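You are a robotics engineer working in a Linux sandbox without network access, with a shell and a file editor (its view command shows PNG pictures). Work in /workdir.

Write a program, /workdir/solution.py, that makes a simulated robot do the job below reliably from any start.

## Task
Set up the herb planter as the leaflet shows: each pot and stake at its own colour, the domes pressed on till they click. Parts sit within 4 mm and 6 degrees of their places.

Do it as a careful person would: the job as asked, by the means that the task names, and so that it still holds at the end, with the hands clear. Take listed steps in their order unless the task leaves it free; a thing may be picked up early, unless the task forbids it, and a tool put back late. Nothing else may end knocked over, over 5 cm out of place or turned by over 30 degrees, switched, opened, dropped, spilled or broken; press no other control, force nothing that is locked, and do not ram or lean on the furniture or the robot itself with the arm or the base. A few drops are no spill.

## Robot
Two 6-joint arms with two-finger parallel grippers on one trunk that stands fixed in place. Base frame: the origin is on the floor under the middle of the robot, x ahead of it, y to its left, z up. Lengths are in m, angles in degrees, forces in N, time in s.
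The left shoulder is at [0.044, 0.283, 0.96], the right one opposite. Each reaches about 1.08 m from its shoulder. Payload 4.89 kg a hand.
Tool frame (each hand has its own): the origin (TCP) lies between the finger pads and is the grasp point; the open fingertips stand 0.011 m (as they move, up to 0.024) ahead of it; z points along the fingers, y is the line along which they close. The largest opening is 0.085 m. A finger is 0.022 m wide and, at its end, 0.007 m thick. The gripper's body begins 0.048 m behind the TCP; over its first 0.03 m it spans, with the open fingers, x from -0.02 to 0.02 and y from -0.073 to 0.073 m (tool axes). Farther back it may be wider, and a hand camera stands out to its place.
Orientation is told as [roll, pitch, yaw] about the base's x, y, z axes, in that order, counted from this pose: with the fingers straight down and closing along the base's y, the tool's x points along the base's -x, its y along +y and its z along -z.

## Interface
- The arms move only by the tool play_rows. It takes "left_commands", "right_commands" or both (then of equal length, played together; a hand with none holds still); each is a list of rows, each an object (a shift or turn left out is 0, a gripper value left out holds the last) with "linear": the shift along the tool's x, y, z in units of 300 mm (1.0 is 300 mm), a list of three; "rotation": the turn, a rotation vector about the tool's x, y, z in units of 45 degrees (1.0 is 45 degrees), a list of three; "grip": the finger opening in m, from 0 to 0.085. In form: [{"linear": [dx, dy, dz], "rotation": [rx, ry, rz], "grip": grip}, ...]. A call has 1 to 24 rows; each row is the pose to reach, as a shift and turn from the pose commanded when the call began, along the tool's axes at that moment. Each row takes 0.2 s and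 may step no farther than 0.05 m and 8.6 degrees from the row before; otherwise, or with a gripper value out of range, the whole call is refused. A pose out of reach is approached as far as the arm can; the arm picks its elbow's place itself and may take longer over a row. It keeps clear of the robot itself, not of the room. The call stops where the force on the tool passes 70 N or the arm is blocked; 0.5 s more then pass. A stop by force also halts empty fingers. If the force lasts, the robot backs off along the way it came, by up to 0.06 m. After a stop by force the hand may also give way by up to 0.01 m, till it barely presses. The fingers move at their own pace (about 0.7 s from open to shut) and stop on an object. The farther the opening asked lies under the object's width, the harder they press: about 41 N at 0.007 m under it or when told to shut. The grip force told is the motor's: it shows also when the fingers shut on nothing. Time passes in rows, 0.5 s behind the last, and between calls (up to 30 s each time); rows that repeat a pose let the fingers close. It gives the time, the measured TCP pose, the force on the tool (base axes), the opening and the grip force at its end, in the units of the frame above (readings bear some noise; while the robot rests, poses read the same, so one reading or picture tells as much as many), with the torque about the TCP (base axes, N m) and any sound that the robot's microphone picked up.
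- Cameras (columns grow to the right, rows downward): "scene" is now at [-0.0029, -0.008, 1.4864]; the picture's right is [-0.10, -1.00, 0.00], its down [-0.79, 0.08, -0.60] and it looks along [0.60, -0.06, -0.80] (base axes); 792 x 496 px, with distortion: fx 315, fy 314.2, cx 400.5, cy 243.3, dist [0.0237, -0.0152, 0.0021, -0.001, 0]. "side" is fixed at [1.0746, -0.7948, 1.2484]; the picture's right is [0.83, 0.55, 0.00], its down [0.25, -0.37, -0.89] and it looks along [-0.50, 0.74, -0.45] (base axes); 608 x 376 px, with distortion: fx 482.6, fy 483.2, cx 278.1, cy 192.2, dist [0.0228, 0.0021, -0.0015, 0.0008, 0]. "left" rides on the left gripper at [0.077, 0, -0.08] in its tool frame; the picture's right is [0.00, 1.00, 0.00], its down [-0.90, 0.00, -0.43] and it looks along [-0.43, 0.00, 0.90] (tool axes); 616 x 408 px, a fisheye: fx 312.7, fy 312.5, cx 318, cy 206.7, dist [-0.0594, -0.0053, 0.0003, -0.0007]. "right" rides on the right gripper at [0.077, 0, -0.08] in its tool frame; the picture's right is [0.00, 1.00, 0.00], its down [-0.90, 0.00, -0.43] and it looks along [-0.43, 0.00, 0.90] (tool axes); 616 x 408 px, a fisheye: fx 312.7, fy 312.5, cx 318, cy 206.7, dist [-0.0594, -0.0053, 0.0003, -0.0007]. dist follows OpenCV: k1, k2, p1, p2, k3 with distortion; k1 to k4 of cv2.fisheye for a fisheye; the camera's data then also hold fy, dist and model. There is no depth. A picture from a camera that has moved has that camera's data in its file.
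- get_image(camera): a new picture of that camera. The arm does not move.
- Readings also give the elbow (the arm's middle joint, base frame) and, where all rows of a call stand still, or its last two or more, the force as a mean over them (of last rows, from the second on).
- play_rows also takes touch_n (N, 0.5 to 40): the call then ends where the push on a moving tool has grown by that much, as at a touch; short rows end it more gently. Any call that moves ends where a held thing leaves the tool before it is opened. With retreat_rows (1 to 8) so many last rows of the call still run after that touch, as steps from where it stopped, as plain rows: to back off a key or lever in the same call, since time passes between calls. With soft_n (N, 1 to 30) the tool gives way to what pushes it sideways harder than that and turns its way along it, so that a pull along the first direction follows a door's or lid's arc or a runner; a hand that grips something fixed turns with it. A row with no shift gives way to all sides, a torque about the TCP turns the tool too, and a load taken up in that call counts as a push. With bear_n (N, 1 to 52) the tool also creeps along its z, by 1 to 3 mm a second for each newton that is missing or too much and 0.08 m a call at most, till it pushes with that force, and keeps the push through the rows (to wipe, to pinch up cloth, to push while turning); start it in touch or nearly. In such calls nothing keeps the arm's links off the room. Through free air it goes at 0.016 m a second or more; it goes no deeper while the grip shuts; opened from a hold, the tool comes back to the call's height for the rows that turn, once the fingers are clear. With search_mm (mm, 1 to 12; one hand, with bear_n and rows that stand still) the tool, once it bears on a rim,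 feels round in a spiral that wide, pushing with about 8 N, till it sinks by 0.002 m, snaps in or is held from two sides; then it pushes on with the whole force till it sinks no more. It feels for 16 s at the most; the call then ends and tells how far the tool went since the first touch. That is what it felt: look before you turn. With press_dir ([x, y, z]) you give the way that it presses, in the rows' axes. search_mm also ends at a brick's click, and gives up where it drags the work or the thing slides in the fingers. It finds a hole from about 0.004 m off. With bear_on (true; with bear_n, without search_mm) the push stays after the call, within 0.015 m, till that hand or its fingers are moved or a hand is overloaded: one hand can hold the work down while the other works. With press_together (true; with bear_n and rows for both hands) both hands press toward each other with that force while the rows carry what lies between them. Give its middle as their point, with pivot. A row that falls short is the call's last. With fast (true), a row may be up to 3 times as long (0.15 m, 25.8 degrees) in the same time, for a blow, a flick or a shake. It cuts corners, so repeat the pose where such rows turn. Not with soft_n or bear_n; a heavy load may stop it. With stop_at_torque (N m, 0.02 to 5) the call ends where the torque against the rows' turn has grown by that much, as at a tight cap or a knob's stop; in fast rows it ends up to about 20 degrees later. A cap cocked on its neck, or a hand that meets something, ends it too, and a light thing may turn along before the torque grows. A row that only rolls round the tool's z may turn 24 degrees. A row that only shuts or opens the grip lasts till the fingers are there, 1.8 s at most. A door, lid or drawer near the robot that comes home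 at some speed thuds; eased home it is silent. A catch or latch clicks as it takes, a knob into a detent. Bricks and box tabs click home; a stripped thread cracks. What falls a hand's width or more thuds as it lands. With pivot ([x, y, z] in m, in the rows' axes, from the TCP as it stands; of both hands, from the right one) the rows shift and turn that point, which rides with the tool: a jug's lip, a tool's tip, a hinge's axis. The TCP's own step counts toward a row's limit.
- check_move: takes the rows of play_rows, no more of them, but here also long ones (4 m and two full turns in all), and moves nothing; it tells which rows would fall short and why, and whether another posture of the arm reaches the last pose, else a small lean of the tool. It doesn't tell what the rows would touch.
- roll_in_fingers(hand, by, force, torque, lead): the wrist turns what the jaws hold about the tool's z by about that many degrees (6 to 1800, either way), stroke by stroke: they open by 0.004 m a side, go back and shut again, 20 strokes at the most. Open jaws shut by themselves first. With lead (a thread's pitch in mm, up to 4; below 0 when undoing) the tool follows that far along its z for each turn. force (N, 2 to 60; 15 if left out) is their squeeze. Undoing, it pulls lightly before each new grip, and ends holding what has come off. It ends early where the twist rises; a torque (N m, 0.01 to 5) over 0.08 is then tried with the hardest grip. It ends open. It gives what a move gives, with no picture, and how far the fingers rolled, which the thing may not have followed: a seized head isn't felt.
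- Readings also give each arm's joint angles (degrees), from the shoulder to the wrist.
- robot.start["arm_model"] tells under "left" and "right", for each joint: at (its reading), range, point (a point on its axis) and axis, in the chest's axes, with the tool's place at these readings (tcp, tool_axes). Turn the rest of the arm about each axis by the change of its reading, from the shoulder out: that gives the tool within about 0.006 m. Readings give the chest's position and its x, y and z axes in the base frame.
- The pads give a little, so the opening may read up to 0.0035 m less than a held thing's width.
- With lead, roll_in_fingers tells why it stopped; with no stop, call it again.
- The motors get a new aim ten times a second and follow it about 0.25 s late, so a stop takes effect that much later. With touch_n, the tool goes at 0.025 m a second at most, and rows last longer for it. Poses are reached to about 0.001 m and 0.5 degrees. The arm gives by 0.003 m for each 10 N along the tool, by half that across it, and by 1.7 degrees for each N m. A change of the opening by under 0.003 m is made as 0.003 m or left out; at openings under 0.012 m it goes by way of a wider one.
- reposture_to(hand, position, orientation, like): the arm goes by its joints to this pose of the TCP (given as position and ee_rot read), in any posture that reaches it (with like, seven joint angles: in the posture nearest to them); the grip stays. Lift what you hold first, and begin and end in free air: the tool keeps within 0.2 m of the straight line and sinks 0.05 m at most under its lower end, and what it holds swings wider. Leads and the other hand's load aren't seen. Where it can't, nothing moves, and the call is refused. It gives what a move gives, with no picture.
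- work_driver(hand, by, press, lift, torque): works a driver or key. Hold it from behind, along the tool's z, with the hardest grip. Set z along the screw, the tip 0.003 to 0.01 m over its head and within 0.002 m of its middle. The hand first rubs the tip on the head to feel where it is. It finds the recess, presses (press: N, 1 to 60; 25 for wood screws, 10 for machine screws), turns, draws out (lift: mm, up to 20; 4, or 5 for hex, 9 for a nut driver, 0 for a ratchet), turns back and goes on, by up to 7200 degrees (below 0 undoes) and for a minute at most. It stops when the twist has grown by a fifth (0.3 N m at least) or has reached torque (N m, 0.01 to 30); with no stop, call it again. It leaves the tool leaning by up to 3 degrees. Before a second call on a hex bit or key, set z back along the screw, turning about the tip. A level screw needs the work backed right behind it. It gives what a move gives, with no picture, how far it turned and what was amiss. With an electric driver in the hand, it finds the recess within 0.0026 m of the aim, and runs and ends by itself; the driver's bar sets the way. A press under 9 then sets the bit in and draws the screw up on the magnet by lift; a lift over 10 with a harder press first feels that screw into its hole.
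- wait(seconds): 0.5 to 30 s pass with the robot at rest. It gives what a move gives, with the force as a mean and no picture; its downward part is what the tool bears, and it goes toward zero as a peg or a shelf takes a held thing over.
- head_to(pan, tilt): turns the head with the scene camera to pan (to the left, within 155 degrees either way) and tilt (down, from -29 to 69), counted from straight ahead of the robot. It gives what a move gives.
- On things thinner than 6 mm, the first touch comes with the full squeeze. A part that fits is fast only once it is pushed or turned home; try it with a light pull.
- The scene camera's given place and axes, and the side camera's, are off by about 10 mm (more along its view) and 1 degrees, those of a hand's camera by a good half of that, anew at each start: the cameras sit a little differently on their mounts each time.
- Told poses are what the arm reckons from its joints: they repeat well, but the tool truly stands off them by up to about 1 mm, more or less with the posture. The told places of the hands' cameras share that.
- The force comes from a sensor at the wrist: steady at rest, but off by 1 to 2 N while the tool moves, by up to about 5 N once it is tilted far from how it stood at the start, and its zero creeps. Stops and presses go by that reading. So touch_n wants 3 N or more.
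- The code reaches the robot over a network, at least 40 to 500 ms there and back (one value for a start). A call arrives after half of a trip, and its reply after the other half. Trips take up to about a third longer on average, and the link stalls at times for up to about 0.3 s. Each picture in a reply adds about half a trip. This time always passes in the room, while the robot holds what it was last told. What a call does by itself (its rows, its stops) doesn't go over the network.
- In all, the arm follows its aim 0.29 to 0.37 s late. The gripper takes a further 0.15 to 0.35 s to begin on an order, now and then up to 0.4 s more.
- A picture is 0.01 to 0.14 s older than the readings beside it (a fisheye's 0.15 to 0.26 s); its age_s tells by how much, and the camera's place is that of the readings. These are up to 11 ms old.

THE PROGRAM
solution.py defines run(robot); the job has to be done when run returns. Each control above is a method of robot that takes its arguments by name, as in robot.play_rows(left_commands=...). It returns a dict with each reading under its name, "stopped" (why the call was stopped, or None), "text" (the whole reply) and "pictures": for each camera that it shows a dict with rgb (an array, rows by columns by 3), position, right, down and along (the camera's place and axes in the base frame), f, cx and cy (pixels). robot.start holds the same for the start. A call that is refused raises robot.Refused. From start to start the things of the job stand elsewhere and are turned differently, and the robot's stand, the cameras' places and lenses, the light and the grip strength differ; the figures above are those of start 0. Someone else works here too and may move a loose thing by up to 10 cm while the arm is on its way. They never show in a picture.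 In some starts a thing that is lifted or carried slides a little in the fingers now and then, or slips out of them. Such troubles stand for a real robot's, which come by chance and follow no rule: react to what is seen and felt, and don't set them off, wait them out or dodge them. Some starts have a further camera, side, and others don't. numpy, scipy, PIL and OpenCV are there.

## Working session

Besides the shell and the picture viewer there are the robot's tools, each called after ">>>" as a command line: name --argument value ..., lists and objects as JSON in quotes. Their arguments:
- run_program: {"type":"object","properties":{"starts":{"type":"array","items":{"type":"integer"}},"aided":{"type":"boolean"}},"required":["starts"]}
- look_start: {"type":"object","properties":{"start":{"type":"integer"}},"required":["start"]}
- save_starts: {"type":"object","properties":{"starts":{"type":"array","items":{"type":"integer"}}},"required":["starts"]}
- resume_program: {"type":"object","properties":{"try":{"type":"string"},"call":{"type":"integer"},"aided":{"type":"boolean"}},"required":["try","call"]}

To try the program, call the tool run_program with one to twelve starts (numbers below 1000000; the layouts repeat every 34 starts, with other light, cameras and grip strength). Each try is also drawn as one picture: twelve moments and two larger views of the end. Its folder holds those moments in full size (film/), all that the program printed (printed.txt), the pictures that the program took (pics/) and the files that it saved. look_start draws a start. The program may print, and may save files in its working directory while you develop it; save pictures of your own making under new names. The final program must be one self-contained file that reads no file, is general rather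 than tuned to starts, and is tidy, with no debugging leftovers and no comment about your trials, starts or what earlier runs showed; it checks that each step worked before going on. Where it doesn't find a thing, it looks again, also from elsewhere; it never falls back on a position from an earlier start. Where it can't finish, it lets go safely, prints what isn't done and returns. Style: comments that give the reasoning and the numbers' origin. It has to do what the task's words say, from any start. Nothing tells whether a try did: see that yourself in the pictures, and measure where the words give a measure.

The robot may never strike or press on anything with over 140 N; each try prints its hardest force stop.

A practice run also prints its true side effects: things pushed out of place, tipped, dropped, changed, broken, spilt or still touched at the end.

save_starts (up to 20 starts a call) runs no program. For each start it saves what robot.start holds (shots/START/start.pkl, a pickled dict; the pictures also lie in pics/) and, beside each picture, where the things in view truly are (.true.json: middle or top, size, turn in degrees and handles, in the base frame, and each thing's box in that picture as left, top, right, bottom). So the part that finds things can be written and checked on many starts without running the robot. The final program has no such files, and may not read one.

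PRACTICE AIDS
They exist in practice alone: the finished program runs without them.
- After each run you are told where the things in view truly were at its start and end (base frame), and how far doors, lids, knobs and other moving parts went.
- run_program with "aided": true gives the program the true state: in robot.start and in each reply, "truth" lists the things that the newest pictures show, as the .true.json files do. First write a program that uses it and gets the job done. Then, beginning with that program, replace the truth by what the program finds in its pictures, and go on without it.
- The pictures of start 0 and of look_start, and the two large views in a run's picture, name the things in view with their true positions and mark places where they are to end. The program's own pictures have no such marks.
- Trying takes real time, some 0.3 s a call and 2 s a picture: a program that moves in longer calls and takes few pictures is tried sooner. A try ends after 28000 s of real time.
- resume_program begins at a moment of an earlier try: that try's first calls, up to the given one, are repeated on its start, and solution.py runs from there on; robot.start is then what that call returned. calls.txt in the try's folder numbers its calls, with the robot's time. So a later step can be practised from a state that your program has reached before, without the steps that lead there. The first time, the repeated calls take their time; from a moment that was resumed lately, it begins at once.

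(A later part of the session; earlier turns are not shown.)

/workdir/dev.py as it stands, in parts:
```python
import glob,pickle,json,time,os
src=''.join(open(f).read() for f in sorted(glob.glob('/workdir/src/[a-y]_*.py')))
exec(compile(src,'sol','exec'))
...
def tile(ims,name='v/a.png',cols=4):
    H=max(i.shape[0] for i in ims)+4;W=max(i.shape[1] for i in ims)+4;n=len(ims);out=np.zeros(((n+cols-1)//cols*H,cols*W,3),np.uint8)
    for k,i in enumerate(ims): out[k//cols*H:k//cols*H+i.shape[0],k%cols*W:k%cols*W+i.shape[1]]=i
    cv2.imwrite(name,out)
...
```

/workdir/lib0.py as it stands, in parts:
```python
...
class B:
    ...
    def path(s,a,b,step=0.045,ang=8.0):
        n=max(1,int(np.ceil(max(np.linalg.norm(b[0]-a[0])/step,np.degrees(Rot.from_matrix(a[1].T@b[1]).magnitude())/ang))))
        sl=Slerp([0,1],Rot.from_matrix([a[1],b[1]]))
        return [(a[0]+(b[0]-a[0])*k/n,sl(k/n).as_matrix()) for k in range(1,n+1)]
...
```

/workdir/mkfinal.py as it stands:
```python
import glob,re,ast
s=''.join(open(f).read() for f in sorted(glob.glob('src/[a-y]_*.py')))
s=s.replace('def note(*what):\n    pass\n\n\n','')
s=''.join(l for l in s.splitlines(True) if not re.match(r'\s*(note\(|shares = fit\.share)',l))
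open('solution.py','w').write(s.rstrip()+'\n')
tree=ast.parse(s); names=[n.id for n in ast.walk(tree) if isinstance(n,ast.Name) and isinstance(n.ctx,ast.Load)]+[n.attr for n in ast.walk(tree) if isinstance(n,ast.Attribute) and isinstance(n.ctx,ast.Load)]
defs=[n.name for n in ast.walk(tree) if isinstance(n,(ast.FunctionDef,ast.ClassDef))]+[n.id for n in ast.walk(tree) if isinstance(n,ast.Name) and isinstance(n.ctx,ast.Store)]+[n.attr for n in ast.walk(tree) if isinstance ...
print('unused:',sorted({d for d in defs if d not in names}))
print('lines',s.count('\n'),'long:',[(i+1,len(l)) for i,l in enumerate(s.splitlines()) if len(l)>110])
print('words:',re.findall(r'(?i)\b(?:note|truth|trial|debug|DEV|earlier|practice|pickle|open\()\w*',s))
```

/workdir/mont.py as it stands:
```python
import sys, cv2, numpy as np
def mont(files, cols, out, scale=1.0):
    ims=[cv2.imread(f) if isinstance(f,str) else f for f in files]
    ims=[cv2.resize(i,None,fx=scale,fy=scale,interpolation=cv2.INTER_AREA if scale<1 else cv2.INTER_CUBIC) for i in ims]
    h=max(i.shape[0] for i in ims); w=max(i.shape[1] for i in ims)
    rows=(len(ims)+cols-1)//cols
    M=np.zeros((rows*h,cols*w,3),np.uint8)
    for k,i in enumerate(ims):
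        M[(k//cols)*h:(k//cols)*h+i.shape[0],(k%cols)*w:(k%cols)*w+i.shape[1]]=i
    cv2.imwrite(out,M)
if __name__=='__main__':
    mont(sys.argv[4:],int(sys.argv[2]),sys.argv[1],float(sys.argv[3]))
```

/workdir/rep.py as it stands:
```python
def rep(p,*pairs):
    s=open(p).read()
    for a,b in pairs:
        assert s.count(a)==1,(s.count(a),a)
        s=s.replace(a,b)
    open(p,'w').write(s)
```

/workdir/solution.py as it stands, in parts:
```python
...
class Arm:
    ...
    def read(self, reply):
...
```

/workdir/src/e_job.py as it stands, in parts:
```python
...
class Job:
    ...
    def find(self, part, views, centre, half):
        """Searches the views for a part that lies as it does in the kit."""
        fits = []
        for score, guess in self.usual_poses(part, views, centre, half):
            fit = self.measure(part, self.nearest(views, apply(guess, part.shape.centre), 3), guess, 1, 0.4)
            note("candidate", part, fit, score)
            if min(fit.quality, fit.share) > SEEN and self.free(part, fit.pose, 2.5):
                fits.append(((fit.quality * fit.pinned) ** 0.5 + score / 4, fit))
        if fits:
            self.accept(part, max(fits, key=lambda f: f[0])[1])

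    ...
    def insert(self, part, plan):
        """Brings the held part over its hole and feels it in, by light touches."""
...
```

```bash
cd /workdir; cat > /tmp/e5.py <<'EOF'
import sys; sys.path.insert(0,'/workdir')
from rep import rep
rep('src/e_job.py',("fits.append(((fit.quality * fit.pinned) ** 0.5 + score / 4, fit))","fits.append((fit.quality + fit.pinned + 0.4 * score, fit))"))
EOF
python /tmp/e5.py; python mkfinal.py; python -m pyflakes solution.py 2>&1 | head; python -c "import ast;ast.parse(open('solution.py').read())"; grep -n '#' solution.py | cut -c1-170; cp solution.py old/solution_033.py; cp -r src old/src_033
```

```text
unused: ['_', '__init__']
lines 1650 long: []
words: []
python3.13: No module named pyflakes
19:# ---------------------------------------------------------------------------------- geometry
60:# The tool with its fingers straight down, closing along y; its camera is then on the -x side.
104:    r = r * (1 + (np.pi / sides) ** 2 / 4)  # edge middles and corners then err equally
134:        # How far it reaches from each of its axes, which tells how much a turn shows.
156:# ----------------------------------------------------------------------------------- the kit
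167:# Deck frame: the middle of its top, x along the rings, y away from the stakes' slots.
178:# Tank frame: the middle of its rim, y toward the mast's socket.
185:# The leaflet leans behind the kit; the hands keep out of this wedge (tank frame).
189:# The parts lie on the kit's board, which is so thick, or close beside it (tank frame).
192:# The table may end just beyond the board, so parts are set down 55 mm within its edges.
194:# Upright stakes and the gauge stand in holders, which hide their lowest 30 mm.
198:# The other parts' frames: the middle of the foot, z up as the part stands in the planter.
221:# ------------------------------------------------------------------------------- the gripper
233:    finger = [(0, 0), (7, 0), (13.5, 8), (13.5, 38), (0, 38)]  # (off the pad, behind the tip)
249:# ------------------------------------------------------------------------------- the parts
279:    cue: str                 # what it stands out by in a picture
280:    rest: np.ndarray         # how it lies in the kit, from the board's top
281:    cuts: tuple              # heights over the board at which its outline is plain
282:    tilt: float              # how far it may lean from that
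283:    base: "Part" = None      # what it goes into
284:    seat: np.ndarray = None  # its place in the base's frame
285:    depth: float = 0         # its way from the first possible touch to the seat
286:    hover: float = 0         # a height over the seat from which its foot and the hole both show
287:    play: tuple = ()         # how far off along x and y it still finds the hole
288:    wobble: float = 0        # how far it may lean in its seat
290:    twins: tuple = (np.eye(4),)  # the turns that leave it looking the same
291:    stands: tuple = ()       # turns about its x at which it rests, and can be set down
292:    holder: bool = False     # whether it comes standing in a holder
293:    step: int = 0            # its step in the leaflet
294:    cover: "Part" = None     # what hides it in the end
295:    pose: np.ndarray = None  # None while it is held or missing
296:    last: np.ndarray = None  # where it was last known to be
297:    origin: np.ndarray = None  # the pose in which it was first taken
298:    views: list = ()         # the views that show it at that pose
299:    strayed: bool = False    # whether it may lie any way round
355:    # A pot that lies along a wall leaves no room for a finger at its side. It is taken by its
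356:    # foot, or from end to end by the top 6 mm, which keeps the fingers off the seedling.
364:    # A dome has to pass over the seedling, 30 mm above the pot's flange.
373:    # Held by their edges, the stakes leave the fingers room beside the domes. In a leaning
374:    # hand they tip a little at each touch. A lying one is pinched with the fingers' corners.
390:    # On its rests the mast lies 8 mm over the board, which lets the fingers reach deeper.
398:    # Closing across the bar, the flat pads carry the lamp's overhang.
411:# ------------------------------------------------------------------------------------ seeing
445:            t = np.arctan2(r, q[..., 2]).clip(0, 1.4)  # farther out the lens model folds back
460:        # A fisheye's picture goes dark about 305 px from its middle.
481:# The hand camera in the tool frame, as the robot tells it.
516:    slope *= 150 / (profile.mean((1, 2)) + 30)[:, None]  # steps count alike in light and shade
518:    height = np.where((here > before) & (here >= after), here - 1, 0).clip(0)  # 1: the grain
537:    SWELL = 0.4  # px by which blur and glare may shift all of an outline outward or inward
569:        # The first search reaches as far as twice the spread carries the edges.
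575:            strength[kind == 0] /= 3  # else a strong step beside a faint crease draws it over
580:        # Each try is drawn toward the steps near it, by a pull that narrows to 0.7 px.
598:        # Three more bits that count as missing keep a few lucky ones from proving anything.
608:CELL = 3  # mm; about one pixel of the head camera on the table
632:        # Steep, near views count most: in them a thing hides little beside it.
653:    best, found = 0.1, None  # a ring fills about half of its band
695:    height, around = 1 - k / 300, k * np.pi * (3 - np.sqrt(5))  # evenly spread by the golden angle
717:    inner, outer = (view.sample(p, 0.7 * reach) for p in px)  # a millimetre is about a pixel
745:        # Poses that are like a better one, or near it, make room for rivals.
759:# ------------------------------------------------------------------------------------ moving
780:        self.barred = []  # tool poses that turned out to be blocked
783:        used = [0, 1, 3, 4, 5, 6]  # the model's third joint is a dummy
819:        # The arms are mirror images; each hand stands some 14 degrees inside its arm's plane.
826:            # 300 mm, the hand's length, makes turns comparable with shifts.
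842:        cost += 0.6 * (-q[:, 1] - 12).clip(0)  # no camera sees where an elbow swings back to
843:        # The other arm parks at 45 degrees; hand and wrist stay 400 mm before its plane.
873:            # Past half a turn the rotation vector has to grow on instead of flipping over.
936:        # The pads give by up to 3.5 mm; empty fingers shut to the opening asked.
949:# ----------------------------------------------------------------------------------- the job
951:SEEN = 0.25  # a fit's quality is 0.35 to 0.8 on the thing itself, and mostly under 0.2 on clutter
952:SURE = 0.33  # asked where many poses are tried, or where a wrong one would lead the fingers
953:GONE = 0.15  # with less than this share of its edges a thing isn't there any more
969:        self.active = None  # the arm at work; the other one is parked
970:        self.board = None   # the height of the kit's board
971:        self.kit = None     # the tank's first pose, by which board and leaflet are known
972:        self.holders = []   # poses of the holders in which stakes and gauge stood
973:        self.spots = []     # where parts stood on the bare board: places to set one down
974:        self.mistaken = []  # (shape, place) where a closer look found nothing
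975:        self.before = []    # views of the board before anything was taken from it
977:    # -- where things are
988:        def cells(places):  # 10 mm wide, over all that the arms reach
1003:        # Beside the board a part lies lower. Fingers may brush the ground, as they feel their way.
1024:    # -- moving about
1032:            # A held part may slide down the pads, and its far end may droop by some 12 degrees.
1044:        # The arm lags by 0.3 s; repeating the corners keeps it from cutting them.
1071:        # 18 degrees off the tool's axis the point shows well, and above the fingers.
1091:    # -- finding things
1100:            # All that the arms reach, at about the height of a table.
1124:        for size in (1, 0.3):  # the task tells of some 6 mm and 0.6 degrees
1139:        # The tank stands on the board, whose height is known better than its white rim shows it.
1187:        # A stake's faces look alike. A standing one keeps facing the way it does; a lying one
1188:        # gets its upper face, and so the leaning hand, to the side away from the domes.
1217:        # It may also have dropped into its own place or a like one, where it overlaps its base.
1226:                # Of two good fits, that in which it lies at rest is the likelier.
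1296:                part.tries += 2  # after four such searches it is gone for good
1301:            self.look_round(place)  # what shows from afar has to show from near by as well
1303:    # -- handling a part
1358:        part.tries += 1  # this changes only if its fellows make way or it was measured wrongly
1369:            # Clutter passes more easily for a part that has no colour of its own.
1373:                part.views = []  # it has been moved since they were taken
1430:            if abs(error) < 5:  # else it has touched something other than the rim
1435:            self.tank.lose()  # so that the whole planter is looked over
1450:        # Where the hole may lie, seen from the aim. Across the camera's view the picture is
1451:        # good to 0.4 mm, along it to 0.7 mm, and now and then it errs by three times that.
1461:            for _ in range(3):  # each move ends some 0.5 mm off, by chance
1472:                # Another height each time puts the foot before another background.
1481:            arm.barred.append(plan.place)  # another grasp may do better
1493:        if part.name == "mast":  # it leans by up to 1.2 degrees in its socket
1507:        # The hole holds it sideways, but the mast's top may sway.
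1515:        if fit.length > 12:  # else too little of it shows
1536:        for force in (30, 52):  # push fits take 5 to 45 N
1544:        if part.shape is LAMP:  # once held, it may hide the mast's top
1583:                self.carry(part)  # lifted off and set on anew, it may click at the next try
```

>>> run_program --starts '[123,124,125,126,127,128,129,130,131,132,133,134]' --aided false

```text
start 123: the program ran to its end; ended at 940 s after 465 calls; force stops 0; side effects: none; picture: runs/033_start123/film.png
truly, at the start (base frame, m): pot deck middle [0.575, -0.125, 0.773], turned -45.0 degrees; basil seedling pot middle [0.476, 0.09, 0.786], turned -45.0 degrees; basil stake middle [0.577, 0.245, 0.779], turned -45.0 degrees; dill seedling pot middle [0.354, 0.085, 0.786], turned -45.0 degrees; dill stake middle [0.509, 0.177, 0.779], turned -45.0 degrees; thyme seedling pot middle [0.417, 0.148, 0.786], turned -45.0 degrees; thyme stake middle [0.611, 0.278, 0.779], turned -45.0 degrees; cress seedling pot middle [0.412, 0.026, 0.786], turned -45.0 degrees; cress stake middle [0.543, 0.211, 0.779], turned -45.0 degrees; water gauge middle [0.861, -0.154, 0.795], turned -45.0 degrees; lamp mast middle [0.947, -0.17, 0.766], turned -45.0 degrees; grow lamp middle [0.779, 0.079, 0.768], turned -45.0 degrees; clear dome middle [0.79, -0.224, 0.774], turned -45.0 degrees; clear dome middle [0.776, -0.419, 0.769], turned 28.0 degrees; clear dome middle [0.867, -0.311, 0.774], turned -25.0 degrees; clear dome middle [0.711, -0.301, 0.774], turned 28.0 degrees
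truly, at the end (base frame, m): pot deck middle [0.669, -0.032, 0.821], turned -45.0 degrees; basil seedling pot middle [0.597, 0.05, 0.816], turned -58.0 degrees; basil stake middle [0.569, 0.02, 0.815], turned -44.0 degrees; dill seedling pot middle [0.643, 0.004, 0.816], turned -107.0 degrees; dill stake middle [0.613, -0.024, 0.815], turned -44.0 degrees; thyme seedling pot middle [0.707, -0.059, 0.816], turned -110.0 degrees; thyme stake middle [0.677, -0.087, 0.815], turned -45.0 degrees; cress seedling pot middle [0.751, -0.103, 0.816], turned -79.0 degrees; cress stake middle [0.722, -0.132, 0.815], turned -44.0 degrees; water gauge middle [0.749, -0.152, 0.806], turned 69.0 degrees; lamp mast middle [0.712, 0.012, 0.881], turned 135.0 degrees; grow lamp middle [0.688, -0.012, 0.967], turned -45.0 degrees; clear dome middle [0.751, -0.103, 0.845], turned -41.0 degrees; clear dome middle [0.597, 0.05, 0.845], turned 65.0 degrees; clear dome middle [0.643, 0.004, 0.845], turned -32.0 degrees; clear dome middle [0.707, -0.059, 0.845], turned 22.0 degrees
the deck doesn't show in the fingers
The planter is set up.

start 124: the program ran to its end; ended at 904 s after 457 calls; force stops 0; side effects: none; picture: runs/033_start124/film.png
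truly, at the start (base frame, m): pot deck middle [0.646, -0.055, 0.773], turned -45.0 degrees; basil seedling pot middle [0.547, 0.16, 0.786], turned -45.0 degrees; basil stake middle [0.648, 0.315, 0.779], turned -45.0 degrees; dill seedling pot middle [0.421, 0.178, 0.786], turned 50.0 degrees; dill stake middle [0.58, 0.247, 0.779], turned -45.0 degrees; thyme seedling pot middle [0.488, 0.219, 0.786], turned -45.0 degrees; thyme stake middle [0.682, 0.349, 0.779], turned -45.0 degrees; cress seedling pot middle [0.483, 0.097, 0.786], turned -45.0 degrees; cress stake middle [0.614, 0.281, 0.779], turned -45.0 degrees; water gauge middle [0.931, -0.083, 0.795], turned -45.0 degrees; lamp mast middle [1.018, -0.099, 0.766], turned -45.0 degrees; grow lamp middle [0.84, 0.161, 0.768], turned -48.0 degrees; clear dome middle [0.861, -0.154, 0.774], turned -45.0 degrees; clear dome middle [0.844, -0.344, 0.769], turned -170.0 degrees; clear dome middle [0.919, -0.212, 0.774], turned -45.0 degrees; clear dome middle [0.761, -0.27, 0.771], turned 49.0 degrees
truly, at the end (base frame, m): pot deck middle [0.74, 0.039, 0.821], turned -45.0 degrees; basil seedling pot middle [0.67, 0.121, 0.816], turned -50.0 degrees; basil stake middle [0.64, 0.092, 0.815], turned -45.0 degrees; dill seedling pot middle [0.714, 0.077, 0.816], turned -16.0 degrees; dill stake middle [0.685, 0.048, 0.815], turned -44.0 degrees; thyme seedling pot middle [0.778, 0.013, 0.816], turned -108.0 degrees; thyme stake middle [0.748, -0.016, 0.815], turned -45.0 degrees; cress seedling pot middle [0.822, -0.031, 0.816], turned -80.0 degrees; cress stake middle [0.792, -0.061, 0.815], turned -45.0 degrees; water gauge middle [0.819, -0.08, 0.806], turned 63.0 degrees; lamp mast middle [0.783, 0.083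, 0.881], turned 135.0 degrees; grow lamp middle [0.76, 0.059, 0.967], turned -45.0 degrees; clear dome middle [0.822, -0.031, 0.845], turned -51.0 degrees; clear dome middle [0.67, 0.121, 0.845], turned -146.0 degrees; clear dome middle [0.778, 0.013, 0.845], turned -52.0 degrees; clear dome middle [0.714, 0.077, 0.845], turned 34.0 degrees
the lamp isn't where it was seen
The planter is set up.

start 125: the program ran to its end; ended at 819 s after 406 calls; force stops 0; side effects: none; picture: runs/033_start125/film.png
truly, at the start (base frame, m): pot deck middle [0.575, -0.125, 0.773], turned -45.0 degrees; basil seedling pot middle [0.476, 0.09, 0.786], turned -45.0 degrees; basil stake middle [0.577, 0.245, 0.779], turned -45.0 degrees; dill seedling pot middle [0.336, 0.064, 0.786], turned 118.0 degrees; dill stake middle [0.509, 0.177, 0.779], turned -45.0 degrees; thyme seedling pot middle [0.406, 0.16, 0.786], turned 22.0 degrees; thyme stake middle [0.611, 0.278, 0.779], turned -45.0 degrees; cress seedling pot middle [0.39, -0.003, 0.786], turned -146.0 degrees; cress stake middle [0.543, 0.211, 0.779], turned -45.0 degrees; water gauge middle [0.861, -0.154, 0.795], turned -45.0 degrees; lamp mast middle [0.947, -0.17, 0.766], turned -45.0 degrees; grow lamp middle [0.779, 0.079, 0.768], turned -45.0 degrees; clear dome middle [0.79, -0.224, 0.774], turned -45.0 degrees; clear dome middle [0.803, -0.365, 0.774], turned 21.0 degrees; clear dome middle [0.848, -0.283, 0.774], turned -45.0 degrees; clear dome middle [0.668, -0.328, 0.77], turned -2.0 degrees
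truly, at the end (base frame, m): pot deck middle [0.669, -0.031, 0.821], turned -45.0 degrees; basil seedling pot middle [0.599, 0.051, 0.816], turned -50.0 degrees; basil stake middle [0.569, 0.022, 0.815], turned -45.0 degrees; dill seedling pot middle [0.643, 0.006, 0.816], turned 53.0 degrees; dill stake middle [0.614, -0.023, 0.815], turned -45.0 degrees; thyme seedling pot middle [0.706, -0.057, 0.816], turned -43.0 degrees; thyme stake middle [0.678, -0.086, 0.815], turned -45.0 degrees; cress seedling pot middle [0.75, -0.102, 0.816], turned 178.0 degrees; cress stake middle [0.722, -0.131, 0.815], turned -45.0 degrees; water gauge middle [0.749, -0.151, 0.806], turned 69.0 degrees; lamp mast middle [0.712, 0.012, 0.881], turned 135.0 degrees; grow lamp middle [0.689, -0.011, 0.967], turned -45.0 degrees; clear dome middle [0.599, 0.051, 0.845], turned -68.0 degrees; clear dome middle [0.706, -0.057, 0.845], turned 26.0 degrees; clear dome middle [0.75, -0.102, 0.845], turned -49.0 degrees; clear dome middle [0.643, 0.006, 0.845], turned 14.0 degrees
the dome for the green pot isn't where it was seen
The planter is set up.

start 126: the program ran to its end; ended at 782 s after 387 calls; force stops 0; side effects: none; picture: runs/033_start126/film.png
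truly, at the start (base frame, m): pot deck middle [0.539, -0.161, 0.773], turned -45.0 degrees; basil seedling pot middle [0.462, 0.085, 0.786], turned 141.0 degrees; basil stake middle [0.542, 0.209, 0.779], turned -45.0 degrees; dill seedling pot middle [0.318, 0.049, 0.786], turned -45.0 degrees; dill stake middle [0.474, 0.141, 0.779], turned -45.0 degrees; thyme seedling pot middle [0.382, 0.113, 0.786], turned -45.0 degrees; thyme stake middle [0.576, 0.243, 0.779], turned -45.0 degrees; cress seedling pot middle [0.364, 0.002, 0.786], turned 135.0 degrees; cress stake middle [0.508, 0.175, 0.779], turned -45.0 degrees; water gauge middle [0.825, -0.189, 0.795], turned -45.0 degrees; lamp mast middle [0.912, -0.205, 0.766], turned -45.0 degrees; grow lamp middle [0.744, 0.043, 0.768], turned -45.0 degrees; clear dome middle [0.769, -0.242, 0.774], turned -53.0 degrees; clear dome middle [0.759, -0.462, 0.769], turned 146.0 degrees; clear dome middle [0.803, -0.33, 0.774], turned -62.0 degrees; clear dome middle [0.691, -0.323, 0.774], turned -45.0 degrees
truly, at the end (base frame, m): pot deck middle [0.634, -0.067, 0.821], turned -45.0 degrees; basil seedling pot middle [0.563, 0.016, 0.816], turned 126.0 degrees; basil stake middle [0.534, -0.014, 0.815], turned -45.0 degrees; dill seedling pot middle [0.607, -0.03, 0.816], turned -148.0 degrees; dill stake middle [0.578, -0.058, 0.815], turned -45.0 degrees; thyme seedling pot middle [0.672, -0.093, 0.816], turned -110.0 degrees; thyme stake middle [0.643, -0.122, 0.815], turned -45.0 degrees; cress seedling pot middle [0.716, -0.137, 0.816], turned 101.0 degrees; cress stake middle [0.687, -0.167, 0.815], turned -45.0 degrees; water gauge middle [0.713, -0.186, 0.806], turned -69.0 degrees; lamp mast middle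 [0.677, -0.023, 0.881], turned 135.0 degrees; grow lamp middle [0.654, -0.047, 0.967], turned -45.0 degrees; clear dome middle [0.672, -0.093, 0.845], turned -40.0 degrees; clear dome middle [0.563, 0.016, 0.845], turned 179.0 degrees; clear dome middle [0.607, -0.03, 0.845], turned -67.0 degrees; clear dome middle [0.716, -0.137, 0.845], turned -59.0 degrees
The planter is set up.

start 127: the program ran to its end; ended at 952 s after 430 calls; force stops 0; side effects: none; picture: runs/033_start127/film.png
truly, at the start (base frame, m): pot deck middle [0.575, -0.125, 0.773], turned -45.0 degrees; basil seedling pot middle [0.459, 0.037, 0.786], turned -136.0 degrees; basil stake middle [0.577, 0.245, 0.779], turned -45.0 degrees; dill seedling pot middle [0.354, 0.085, 0.786], turned -45.0 degrees; dill stake middle [0.509, 0.177, 0.779], turned -45.0 degrees; thyme seedling pot middle [0.417, 0.148, 0.786], turned -45.0 degrees; thyme stake middle [0.611, 0.278, 0.779], turned -45.0 degrees; cress seedling pot middle [0.385, -0.008, 0.786], turned 21.0 degrees; cress stake middle [0.543, 0.211, 0.779], turned -45.0 degrees; water gauge middle [0.861, -0.154, 0.795], turned -45.0 degrees; lamp mast middle [0.947, -0.17, 0.766], turned -45.0 degrees; grow lamp middle [0.779, 0.079, 0.768], turned -45.0 degrees; clear dome middle [0.79, -0.224, 0.774], turned -45.0 degrees; clear dome middle [0.753, -0.376, 0.774], turned 165.0 degrees; clear dome middle [0.848, -0.283, 0.774], turned -45.0 degrees; clear dome middle [0.736, -0.272, 0.774], turned -43.0 degrees
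truly, at the end (base frame, m): pot deck middle [0.668, -0.031, 0.821], turned -45.0 degrees; basil seedling pot middle [0.598, 0.052, 0.816], turned -143.0 degrees; basil stake middle [0.569, 0.023, 0.815], turned -45.0 degrees; dill seedling pot middle [0.642, 0.006, 0.816], turned -111.0 degrees; dill stake middle [0.613, -0.022, 0.815], turned -45.0 degrees; thyme seedling pot middle [0.705, -0.057, 0.816], turned -110.0 degrees; thyme stake middle [0.677, -0.087, 0.815], turned -44.0 degrees; cress seedling pot middle [0.75, -0.102, 0.816], turned -15.0 degrees; cress stake middle [0.721, -0.131, 0.815], turned -45.0 degrees; water gauge middle [0.748, -0.151, 0.806], turned -28.0 degrees; lamp mast middle [0.713, 0.012, 0.881], turned 135.0 degrees; grow lamp middle [0.689, -0.011, 0.967], turned -45.0 degrees; clear dome middle [0.642, 0.006, 0.845], turned -42.0 degrees; clear dome middle [0.598, 0.052, 0.845], turned -171.0 degrees; clear dome middle [0.705, -0.057, 0.845], turned -49.0 degrees; clear dome middle [0.75, -0.102, 0.845], turned -50.0 degrees
the green pot isn't where it was seen
The planter is set up.

start 128: the program ran to its end; ended at 912 s after 413 calls; force stops 0; side effects: none; picture: runs/033_start128/film.png
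truly, at the start (base frame, m): pot deck middle [0.575, -0.125, 0.773], turned -45.0 degrees; basil seedling pot middle [0.476, 0.09, 0.786], turned -45.0 degrees; basil stake middle [0.577, 0.245, 0.779], turned -45.0 degrees; dill seedling pot middle [0.326, 0.073, 0.786], turned 167.0 degrees; dill stake middle [0.509, 0.177, 0.779], turned -45.0 degrees; thyme seedling pot middle [0.418, 0.177, 0.786], turned -40.0 degrees; thyme stake middle [0.611, 0.278, 0.779], turned -45.0 degrees; cress seedling pot middle [0.412, 0.026, 0.786], turned -45.0 degrees; cress stake middle [0.543, 0.211, 0.779], turned -45.0 degrees; water gauge middle [0.861, -0.154, 0.795], turned -45.0 degrees; lamp mast middle [0.947, -0.17, 0.766], turned -45.0 degrees; grow lamp middle [0.809, 0.063, 0.768], turned -41.0 degrees; clear dome middle [0.79, -0.224, 0.774], turned -45.0 degrees; clear dome middle [0.779, -0.425, 0.769], turned 17.0 degrees; clear dome middle [0.848, -0.283, 0.774], turned -45.0 degrees; clear dome middle [0.708, -0.363, 0.77], turned -123.0 degrees
truly, at the end (base frame, m): pot deck middle [0.669, -0.032, 0.821], turned -45.0 degrees; basil seedling pot middle [0.599, 0.05, 0.816], turned -50.0 degrees; basil stake middle [0.57, 0.022, 0.815], turned -46.0 degrees; dill seedling pot middle [0.643, 0.006, 0.816], turned 103.0 degrees; dill stake middle [0.613, -0.023, 0.815], turned -45.0 degrees; thyme seedling pot middle [0.707, -0.058, 0.816], turned -105.0 degrees; thyme stake middle [0.677, -0.087, 0.815], turned -45.0 degrees; cress seedling pot middle [0.752, -0.103, 0.816], turned -80.0 degrees; cress stake middle [0.722, -0.132, 0.815], turned -46.0 degrees; water gauge middle [0.748, -0.152, 0.806], turned 72.0 degrees; lamp mast middle [0.713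, 0.012, 0.881], turned 135.0 degrees; grow lamp middle [0.689, -0.011, 0.967], turned -45.0 degrees; clear dome middle [0.752, -0.103, 0.845], turned -50.0 degrees; clear dome middle [0.599, 0.05, 0.845], turned 80.0 degrees; clear dome middle [0.707, -0.058, 0.845], turned -50.0 degrees; clear dome middle [0.643, 0.006, 0.845], turned -129.0 degrees
The planter is set up.

start 129: the program ran to its end; ended at 1001 s after 459 calls; force stops 0; side effects: none; picture: runs/033_start129/film.png
truly, at the start (base frame, m): pot deck middle [0.575, -0.125, 0.773], turned -45.0 degrees; basil seedling pot middle [0.476, 0.09, 0.786], turned -45.0 degrees; basil stake middle [0.577, 0.245, 0.779], turned -45.0 degrees; dill seedling pot middle [0.344, 0.095, 0.786], turned -15.0 degrees; dill stake middle [0.509, 0.177, 0.779], turned -45.0 degrees; thyme seedling pot middle [0.417, 0.148, 0.786], turned -45.0 degrees; thyme stake middle [0.611, 0.278, 0.779], turned -45.0 degrees; cress seedling pot middle [0.415, 0.009, 0.786], turned -173.0 degrees; cress stake middle [0.543, 0.211, 0.779], turned -45.0 degrees; water gauge middle [0.861, -0.154, 0.795], turned -45.0 degrees; lamp mast middle [0.947, -0.17, 0.766], turned -45.0 degrees; grow lamp middle [0.779, 0.079, 0.768], turned -45.0 degrees; clear dome middle [0.788, -0.209, 0.774], turned -93.0 degrees; clear dome middle [0.742, -0.393, 0.771], turned -170.0 degrees; clear dome middle [0.848, -0.283, 0.774], turned -45.0 degrees; clear dome middle [0.726, -0.288, 0.774], turned -45.0 degrees
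truly, at the end (base frame, m): pot deck middle [0.667, -0.032, 0.821], turned -45.0 degrees; basil seedling pot middle [0.596, 0.05, 0.816], turned -55.0 degrees; basil stake middle [0.567, 0.021, 0.815], turned -45.0 degrees; dill seedling pot middle [0.642, 0.006, 0.816], turned -79.0 degrees; dill stake middle [0.613, -0.024, 0.815], turned -45.0 degrees; thyme seedling pot middle [0.705, -0.058, 0.816], turned -112.0 degrees; thyme stake middle [0.676, -0.087, 0.815], turned -45.0 degrees; cress seedling pot middle [0.749, -0.103, 0.816], turned 152.0 degrees; cress stake middle [0.721, -0.132, 0.815], turned -44.0 degrees; water gauge middle [0.747, -0.152, 0.806], turned 71.0 degrees; lamp mast middle [0.712, 0.012, 0.881], turned 135.0 degrees; grow lamp middle [0.688, -0.011, 0.967], turned -45.0 degrees; clear dome middle [0.596, 0.05, 0.845], turned -48.0 degrees; clear dome middle [0.642, 0.006, 0.845], turned -172.0 degrees; clear dome middle [0.749, -0.103, 0.845], turned -61.0 degrees; clear dome middle [0.705, -0.058, 0.845], turned -50.0 degrees
the part slipped out of the fingers
The planter is set up.

start 130: the program ran to its end; ended at 816 s after 405 calls; force stops 0; side effects: none; picture: runs/033_start130/film.png
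truly, at the start (base frame, m): pot deck middle [0.595, 0.268, 0.773], turned 0.0 degrees; basil seedling pot middle [0.379, 0.32, 0.786], turned -37.0 degrees; basil stake middle [0.335, 0.531, 0.779], turned 0.0 degrees; dill seedling pot middle [0.29, 0.26, 0.786], turned 0.0 degrees; dill stake middle [0.335, 0.435, 0.779], turned 0.0 degrees; thyme seedling pot middle [0.288, 0.383, 0.786], turned 4.0 degrees; thyme stake middle [0.335, 0.579, 0.779], turned 0.0 degrees; cress seedling pot middle [0.363, 0.216, 0.786], turned -63.0 degrees; cress stake middle [0.335, 0.483, 0.779], turned 0.0 degrees; water gauge middle [0.817, 0.45, 0.795], turned 0.0 degrees; lamp mast middle [0.89, 0.5, 0.766], turned 0.0 degrees; grow lamp middle [0.595, 0.556, 0.768], turned 0.0 degrees; clear dome middle [0.821, 0.325, 0.774], turned -11.0 degrees; clear dome middle [0.929, 0.241, 0.774], turned 92.0 degrees; clear dome middle [0.9, 0.35, 0.774], turned 0.0 degrees; clear dome middle [0.803, 0.238, 0.774], turned -29.0 degrees
truly, at the end (base frame, m): pot deck middle [0.595, 0.4, 0.821], turned 0.0 degrees; basil seedling pot middle [0.488, 0.408, 0.816], turned -34.0 degrees; basil stake middle [0.487, 0.367, 0.815], turned 0.0 degrees; dill seedling pot middle [0.551, 0.408, 0.816], turned 8.0 degrees; dill stake middle [0.55, 0.367, 0.815], turned 1.0 degrees; thyme seedling pot middle [0.641, 0.409, 0.816], turned 12.0 degrees; thyme stake middle [0.64, 0.368, 0.815], turned 0.0 degrees; cress seedling pot middle [0.703, 0.408, 0.816], turned -45.0 degrees; cress stake middle [0.704, 0.367, 0.815], turned 0.0 degrees; water gauge middle [0.736, 0.373, 0.806], turned -21.0 degrees; lamp mast middle [0.595, 0.462, 0.881], turned -180.0 degrees; grow lamp middle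 [0.595, 0.429, 0.967], turned 0.0 degrees; clear dome middle [0.703, 0.408, 0.845], turned 1.0 degrees; clear dome middle [0.551, 0.408, 0.845], turned 101.0 degrees; clear dome middle [0.641, 0.409, 0.845], turned -30.0 degrees; clear dome middle [0.488, 0.408, 0.845], turned -8.0 degrees
the yellow pot isn't where it was seen
The planter is set up.

start 131: the program ran to its end; ended at 923 s after 539 calls; force stops 0; side effects: none; picture: runs/033_start131/film.png
truly, at the start (base frame, m): pot deck middle [0.575, -0.125, 0.773], turned -45.0 degrees; basil seedling pot middle [0.476, 0.09, 0.786], turned -45.0 degrees; basil stake middle [0.577, 0.245, 0.779], turned -45.0 degrees; dill seedling pot middle [0.354, 0.085, 0.786], turned -45.0 degrees; dill stake middle [0.509, 0.177, 0.779], turned -45.0 degrees; thyme seedling pot middle [0.417, 0.148, 0.786], turned -45.0 degrees; thyme stake middle [0.611, 0.278, 0.779], turned -45.0 degrees; cress seedling pot middle [0.412, 0.026, 0.786], turned -45.0 degrees; cress stake middle [0.543, 0.211, 0.779], turned -45.0 degrees; water gauge middle [0.861, -0.154, 0.795], turned -45.0 degrees; lamp mast middle [0.947, -0.17, 0.766], turned -45.0 degrees; grow lamp middle [0.732, 0.15, 0.768], turned -49.0 degrees; clear dome middle [0.79, -0.224, 0.774], turned -45.0 degrees; clear dome middle [0.805, -0.334, 0.774], turned -40.0 degrees; clear dome middle [0.848, -0.283, 0.774], turned -45.0 degrees; clear dome middle [0.686, -0.342, 0.77], turned 82.0 degrees
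truly, at the end (base frame, m): pot deck middle [0.668, -0.032, 0.821], turned -45.0 degrees; basil seedling pot middle [0.597, 0.049, 0.816], turned -50.0 degrees; basil stake middle [0.568, 0.021, 0.815], turned -45.0 degrees; dill seedling pot middle [0.642, 0.005, 0.816], turned -109.0 degrees; dill stake middle [0.613, -0.024, 0.815], turned -45.0 degrees; thyme seedling pot middle [0.705, -0.059, 0.816], turned -110.0 degrees; thyme stake middle [0.676, -0.088, 0.815], turned -44.0 degrees; cress seedling pot middle [0.75, -0.103, 0.816], turned -90.0 degrees; cress stake middle [0.721, -0.132, 0.815], turned -44.0 degrees; water gauge middle [0.748, -0.151, 0.806], turned 71.0 degrees; lamp mast middle [0.712, 0.012, 0.881], turned 135.0 degrees; grow lamp middle [0.688, -0.012, 0.967], turned -45.0 degrees; clear dome middle [0.705, -0.059, 0.845], turned -39.0 degrees; clear dome middle [0.75, -0.103, 0.845], turned -45.0 degrees; clear dome middle [0.642, 0.005, 0.845], turned -60.0 degrees; clear dome middle [0.597, 0.049, 0.845], turned 136.0 degrees
the deck doesn't seem to be home
The planter is set up.

start 132: the program ran to its end; ended at 769 s after 390 calls; force stops 0; side effects: none; picture: runs/033_start132/film.png
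truly, at the start (base frame, m): pot deck middle [0.575, -0.125, 0.773], turned -45.0 degrees; basil seedling pot middle [0.467, 0.115, 0.786], turned -131.0 degrees; basil stake middle [0.577, 0.245, 0.779], turned -45.0 degrees; dill seedling pot middle [0.361, 0.109, 0.786], turned 29.0 degrees; dill stake middle [0.509, 0.177, 0.779], turned -45.0 degrees; thyme seedling pot middle [0.421, 0.183, 0.786], turned 133.0 degrees; thyme stake middle [0.611, 0.279, 0.779], turned -45.0 degrees; cress seedling pot middle [0.412, 0.026, 0.786], turned -45.0 degrees; cress stake middle [0.543, 0.211, 0.779], turned -45.0 degrees; water gauge middle [0.861, -0.153, 0.795], turned -45.0 degrees; lamp mast middle [0.948, -0.17, 0.766], turned -45.0 degrees; grow lamp middle [0.779, 0.079, 0.768], turned -45.0 degrees; clear dome middle [0.805, -0.192, 0.774], turned -122.0 degrees; clear dome middle [0.785, -0.426, 0.769], turned -10.0 degrees; clear dome middle [0.829, -0.295, 0.774], turned 55.0 degrees; clear dome middle [0.726, -0.288, 0.774], turned -45.0 degrees
truly, at the end (base frame, m): pot deck middle [0.669, -0.031, 0.821], turned -45.0 degrees; basil seedling pot middle [0.599, 0.051, 0.816], turned -135.0 degrees; basil stake middle [0.569, 0.022, 0.815], turned -45.0 degrees; dill seedling pot middle [0.643, 0.006, 0.816], turned -37.0 degrees; dill stake middle [0.614, -0.023, 0.815], turned -45.0 degrees; thyme seedling pot middle [0.707, -0.058, 0.816], turned 68.0 degrees; thyme stake middle [0.678, -0.087, 0.815], turned -45.0 degrees; cress seedling pot middle [0.751, -0.102, 0.816], turned -79.0 degrees; cress stake middle [0.722, -0.131, 0.815], turned -45.0 degrees; water gauge middle [0.749, -0.151, 0.806], turned 71.0 degrees; lamp mast middle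 [0.712, 0.012, 0.881], turned 135.0 degrees; grow lamp middle [0.689, -0.011, 0.967], turned -45.0 degrees; clear dome middle [0.643, 0.006, 0.845], turned -129.0 degrees; clear dome middle [0.599, 0.051, 0.845], turned 55.0 degrees; clear dome middle [0.707, -0.058, 0.845], turned 50.0 degrees; clear dome middle [0.751, -0.102, 0.845], turned -40.0 degrees
the dome for the red pot isn't where it was seen
The planter is set up.

start 133: the program ran to its end; ended at 978 s after 475 calls; force stops 0; side effects: none; picture: runs/033_start133/film.png
truly, at the start (base frame, m): pot deck middle [0.646, -0.055, 0.773], turned -45.0 degrees; basil seedling pot middle [0.545, 0.172, 0.786], turned 22.0 degrees; basil stake middle [0.648, 0.315, 0.779], turned -45.0 degrees; dill seedling pot middle [0.424, 0.155, 0.786], turned -45.0 degrees; dill stake middle [0.58, 0.247, 0.779], turned -45.0 degrees; thyme seedling pot middle [0.488, 0.219, 0.786], turned -45.0 degrees; thyme stake middle [0.682, 0.349, 0.779], turned -45.0 degrees; cress seedling pot middle [0.495, 0.097, 0.786], turned -106.0 degrees; cress stake middle [0.614, 0.281, 0.779], turned -45.0 degrees; water gauge middle [0.931, -0.083, 0.795], turned -45.0 degrees; lamp mast middle [1.018, -0.099, 0.766], turned -45.0 degrees; grow lamp middle [0.85, 0.149, 0.768], turned -45.0 degrees; clear dome middle [0.869, -0.161, 0.774], turned -55.0 degrees; clear dome middle [0.865, -0.371, 0.763], turned -112.0 degrees; clear dome middle [1.002, -0.305, 0.763], turned 98.0 degrees; clear dome middle [0.798, -0.279, 0.774], turned -81.0 degrees
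truly, at the end (base frame, m): pot deck middle [0.74, 0.039, 0.821], turned -45.0 degrees; basil seedling pot middle [0.67, 0.121, 0.816], turned 8.0 degrees; basil stake middle [0.641, 0.092, 0.815], turned -45.0 degrees; dill seedling pot middle [0.715, 0.076, 0.816], turned -111.0 degrees; dill stake middle [0.685, 0.048, 0.815], turned -45.0 degrees; thyme seedling pot middle [0.778, 0.012, 0.816], turned -111.0 degrees; thyme stake middle [0.749, -0.017, 0.815], turned -45.0 degrees; cress seedling pot middle [0.822, -0.032, 0.816], turned -141.0 degrees; cress stake middle [0.794, -0.061, 0.815], turned -45.0 degrees; water gauge middle [0.82, -0.081, 0.806], turned 41.0 degrees; lamp mast middle [0.783, 0.083, 0.881], turned 135.0 degrees; grow lamp middle [0.759, 0.06, 0.967], turned -45.0 degrees; clear dome middle [0.778, 0.012, 0.845], turned -71.0 degrees; clear dome middle [0.715, 0.076, 0.845], turned -125.0 degrees; clear dome middle [0.822, -0.032, 0.845], turned -120.0 degrees; clear dome middle [0.67, 0.121, 0.845], turned -66.0 degrees
the dome for the red pot isn't where it was seen
the dome for the red pot isn't where it was seen
The planter is set up.

start 134: the program ran to its end; ended at 1287 s after 490 calls; force stops 0; side effects: none; picture: runs/033_start134/film.png
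truly, at the start (base frame, m): pot deck middle [0.61, -0.09, 0.773], turned -45.0 degrees; basil seedling pot middle [0.519, 0.11, 0.786], turned -147.0 degrees; basil stake middle [0.612, 0.28, 0.779], turned -45.0 degrees; dill seedling pot middle [0.359, 0.087, 0.786], turned 28.0 degrees; dill stake middle [0.545, 0.212, 0.779], turned -45.0 degrees; thyme seedling pot middle [0.453, 0.184, 0.786], turned -45.0 degrees; thyme stake middle [0.646, 0.314, 0.779], turned -45.0 degrees; cress seedling pot middle [0.443, 0.037, 0.786], turned 89.0 degrees; cress stake middle [0.578, 0.246, 0.779], turned -45.0 degrees; water gauge middle [0.896, -0.118, 0.795], turned -45.0 degrees; lamp mast middle [0.983, -0.135, 0.766], turned -45.0 degrees; grow lamp middle [0.814, 0.114, 0.768], turned -45.0 degrees; clear dome middle [0.855, -0.185, 0.774], turned -61.0 degrees; clear dome middle [0.85, -0.405, 0.763], turned -128.0 degrees; clear dome middle [0.897, -0.283, 0.774], turned -117.0 degrees; clear dome middle [0.768, -0.236, 0.774], turned -148.0 degrees
truly, at the end (base frame, m): pot deck middle [0.704, 0.004, 0.821], turned -45.0 degrees; basil seedling pot middle [0.634, 0.085, 0.816], turned -122.0 degrees; basil stake middle [0.605, 0.057, 0.815], turned -45.0 degrees; dill seedling pot middle [0.679, 0.042, 0.816], turned -36.0 degrees; dill stake middle [0.649, 0.013, 0.815], turned -45.0 degrees; thyme seedling pot middle [0.741, -0.022, 0.816], turned -111.0 degrees; thyme stake middle [0.713, -0.051, 0.815], turned -45.0 degrees; cress seedling pot middle [0.787, -0.068, 0.816], turned 43.0 degrees; cress stake middle [0.757, -0.097, 0.815], turned -45.0 degrees; water gauge middle [0.784, -0.116, 0.806], turned 71.0 degrees; lamp mast middle [0.983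, -0.134, 0.766], turned -45.0 degrees; grow lamp middle [0.814, 0.114, 0.768], turned -45.0 degrees; clear dome middle [0.741, -0.022, 0.845], turned -77.0 degrees; clear dome middle [0.634, 0.085, 0.845], turned -73.0 degrees; clear dome middle [0.679, 0.042, 0.845], turned -129.0 degrees; clear dome middle [0.787, -0.068, 0.845], turned -152.0 degrees
the mast isn't where it was seen
no grasp reaches the mast
no grasp reaches the mast
the fingers didn't get hold of the mast
no grasp reaches the mast
the fingers didn't get hold of the mast
no grasp reaches the mast
giving up on the mast
Not done: mast, lamp
```

View /workdir/runs/033_start134/film.png

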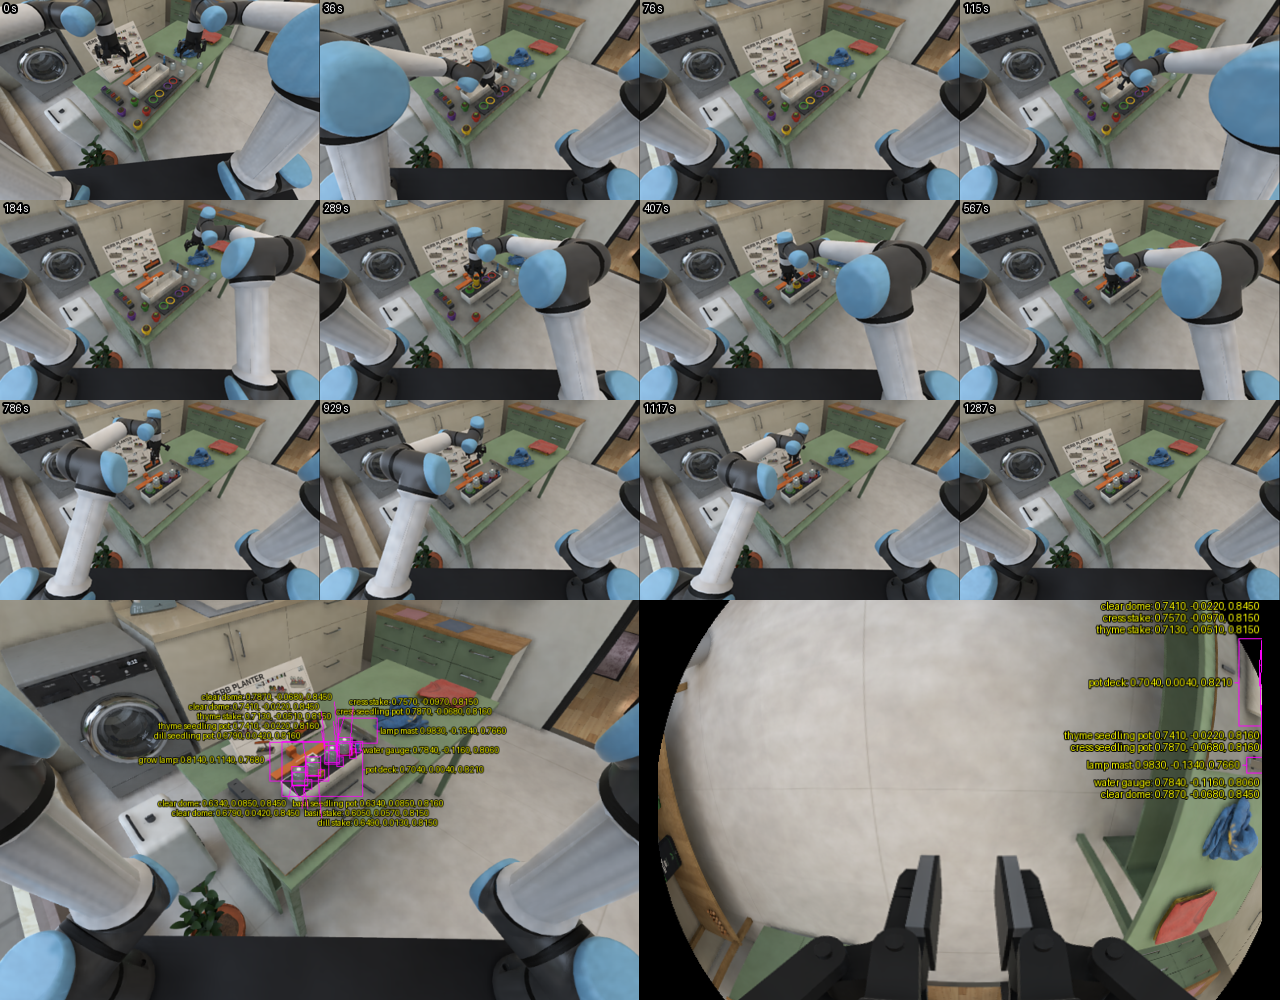

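```bash
cd /workdir; ls runs/033_start134 runs/033_start134/pics | head -30; ls runs/033_start134/pics | wc -l; ls runs/033_start134/pics/*.png | xargs -n1 basename | tr '\n' ' '; cat $(ls runs/033_start134/pics/*.json | sed -n 10p); cat t47.py | head -40
```

```text
runs/033_start134:
calls.txt
film
film.png
pics
printed.txt
solution.py

runs/033_start134/pics:
000_left.json
000_left.png
000_right.json
000_right.png
000_scene.json
000_scene.png
000_side.json
000_side.png
005_scene.json
005_scene.png
010_left.json
010_left.png
014_left.json
014_left.png
017_left.json
017_left.png
023_left.json
023_left.png
026_left.json
026_left.png
033_left.json
228
000_left.png 000_right.png 000_scene.png 000_side.png 005_scene.png 010_left.png 014_left.png 017_left.png 023_left.png 026_left.png 033_left.png 036_left.png 040_left.png 048_right.png 051_right.png 055_right.png 060_right.png 064_right.png 069_right.png 073_right.png 078_right.png 083_right.png 087_right.png 090_right.png 094_right.png 097_right.png 101_right.png 104_right.png 107_right.png 111_right.png 115_right.png 123_right.png 129_right.png 132_right.png 140_right.png 146_right.png 149_right.png 157_right.png 163_right.png 167_right.png 176_right.png 181_right.png 184_right.png 192_right.png 198_right.png 201_right.png 210_right.png 215_right.png 224_right.png 232_right.png 237_right.png 247_right.png 254_right.png 260_right.png 268_right.png 276_right.png 282_right.png 291_right.png 298_right.png 302_right.png 309_right.png 312_right.png 319_right.png 326_right.png 330_left.png 338_left.png 342_left.png 347_left.png 350_left.png 358_left.png 362_left.png 367_left.png 372_right.png 381_right.png 386_right.png 393_left.png 397_left.png 400_left.png 403_left.png 407_left.png 410_left.png 413_left.png 418_left.png 421_left.png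 426_left.png 429_left.png 433_left.png 436_left.png 440_left.png 450_left.png 454_left.png 457_left.png 460_left.png 465_left.png 468_left.png 472_left.png 475_left.png 480_left.png 483_left.png 487_left.png 490_left.png 495_left.png 504_left.png 507_left.png 511_left.png 514_left.png 519_left.png 522_left.png 526_left.png 529_left.png 534_left.png 537_left.png 541_left.png 544_left.png {"position": [0.6588, -0.1332, 0.9913], "right": [-0.7081, -0.7061, -0.004], "down": [-0.6382, 0.6374, 0.4317], "along": [-0.3024, 0.3082, -0.902], "f": 312.7, "cx": 318.0, "cy": 206.7, "fy": 312.5, "dist": [-0.0594, -0.0053, 0.0003, -0.0007], "model": "fisheye", "age_s": 0.18}from t31 import *
d,j,P,K,ev=state('030_start115',330)
part=P['dome for the green pot']; part.pose=[e for e in d['events'] if e['what']=='found' and e['call']==330][-1]['pose']; part.strayed=True
arm=j.arms[0]; j.active=arm; arm.tool=d['shots'][65]['tool']; arm.opening=85
print(arm.limits)
plan=j.plan(part); print(plan.cost,show(plan.pick,K),plan.final)
def go(*w,**k):
    q,u=arm.solve(w)
    for T,a,b in zip(w,q,u): print(T[:3,3],angle(T[:3,2],-Z).round(),a,b)
arm.go=go
j.travel(arm,plan.pick@shift(z=-60),grip=66)
print(arm.solve([plan.pick,raised(plan.pick,100),raised(plan.pick@shift(z=-60),60)]))
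```

```bash
cd /workdir; python - <<'EOF'
from dev import *
tile([cv2.imread(f'runs/033_start134/pics/{n}.png') for n in ('094_right','097_right','393_left','397_left','403_left','440_left')],cols=2)
EOF
cat t46.py | head -40; cat t45.py | head -30
```

```text
from t44 import *
D=[]
for run in ('027_start10','027_start32','024_start27','027_start3','023_start13','027_start4','027_start7'):
    d=load(run)
    for e in d['events']:
        if e['what']=='held' and e['part'].endswith('pot') and not e['part'].startswith('dome'):
            col=e['part'].split()[0]; v=d['v'][e['views']]; g=e['tool']@e['held']; r=[]
            for kw in (dict(),dict(z=54,r=19.25,solid=1,top=53)):
                f,s=(Fit(v,mk(TONE[col],**kw),g,sp,e['tool'],(),toned=False) for sp in ((0.7, 0.3, 0.7, 0.2, 0.7, 0.5), (4, 0.3, 4, 0.3, 6, 1)))
                r+=[f.share,s.share,*(inv(e['tool'])@f.pose-e['held'])[:3,3],*(inv(e['tool'])@s.pose-e['held'])[:3,3]]
            D.append(r)
D=np.array(D); print(len(D))
for a in (D[:,:8],D[:,8:]): print(np.median(a,0),a.std(0))
from t44 import *
C=cases()
S=[]
for run in ('027_start10','027_start32','024_start27','027_start3','023_start13'):
    d=load(run)
    for e in d['events']:
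        if e['what'] in('found','hover','hover2') and e['part'].endswith('pot') and not e['part'].startswith('dome') and angle(e['pose'][:3,2],Z)<10 and e['share']>.3:
            tr=[t for i in e['views'] for t in d['shots'][i]['truth'] or [] if t['name'].startswith(NAMES[e['part'].split()[0]]+' seed')]
            if tr: S.append((e['what'],e['part'].split()[0],d['v'][e['views']],e['pose'],np.multiply(tr[0]['centre'],1e3)))
print(len(S))
for kw in (dict(z=54,r=19,solid=1,top=53),dict(z=54.2,r=19.1,solid=1,top=53),dict(z=54.2,r=19.25,solid=1,top=53.2),dict(z=54,r=18.8,solid=1,top=53)):
    s=[Fit(vs,mk(TONE[col],**kw),P,(1,1,1,2,2,2)).share for run,col,vs,P in C]
    print(kw,np.array(s),np.mean(s).round(3))
    for w in ('found','hover','hover2'):
        F=[(Fit(vs,mk(TONE[col],**kw),P,.4*np.array((6,6,4,3,3,9))),c) for x,col,vs,P,c in S if x==w]
        E=np.array([apply(f.pose,(0,0,35))-c for f,c in F])
        print('    ',w,'share %.3f'%np.mean([f.share for f,_ in F]),E.mean(0),E.std(0),'tilt %.2f'%np.mean([angle(f.pose[:3,2],Z) for f,_ in F]))
```

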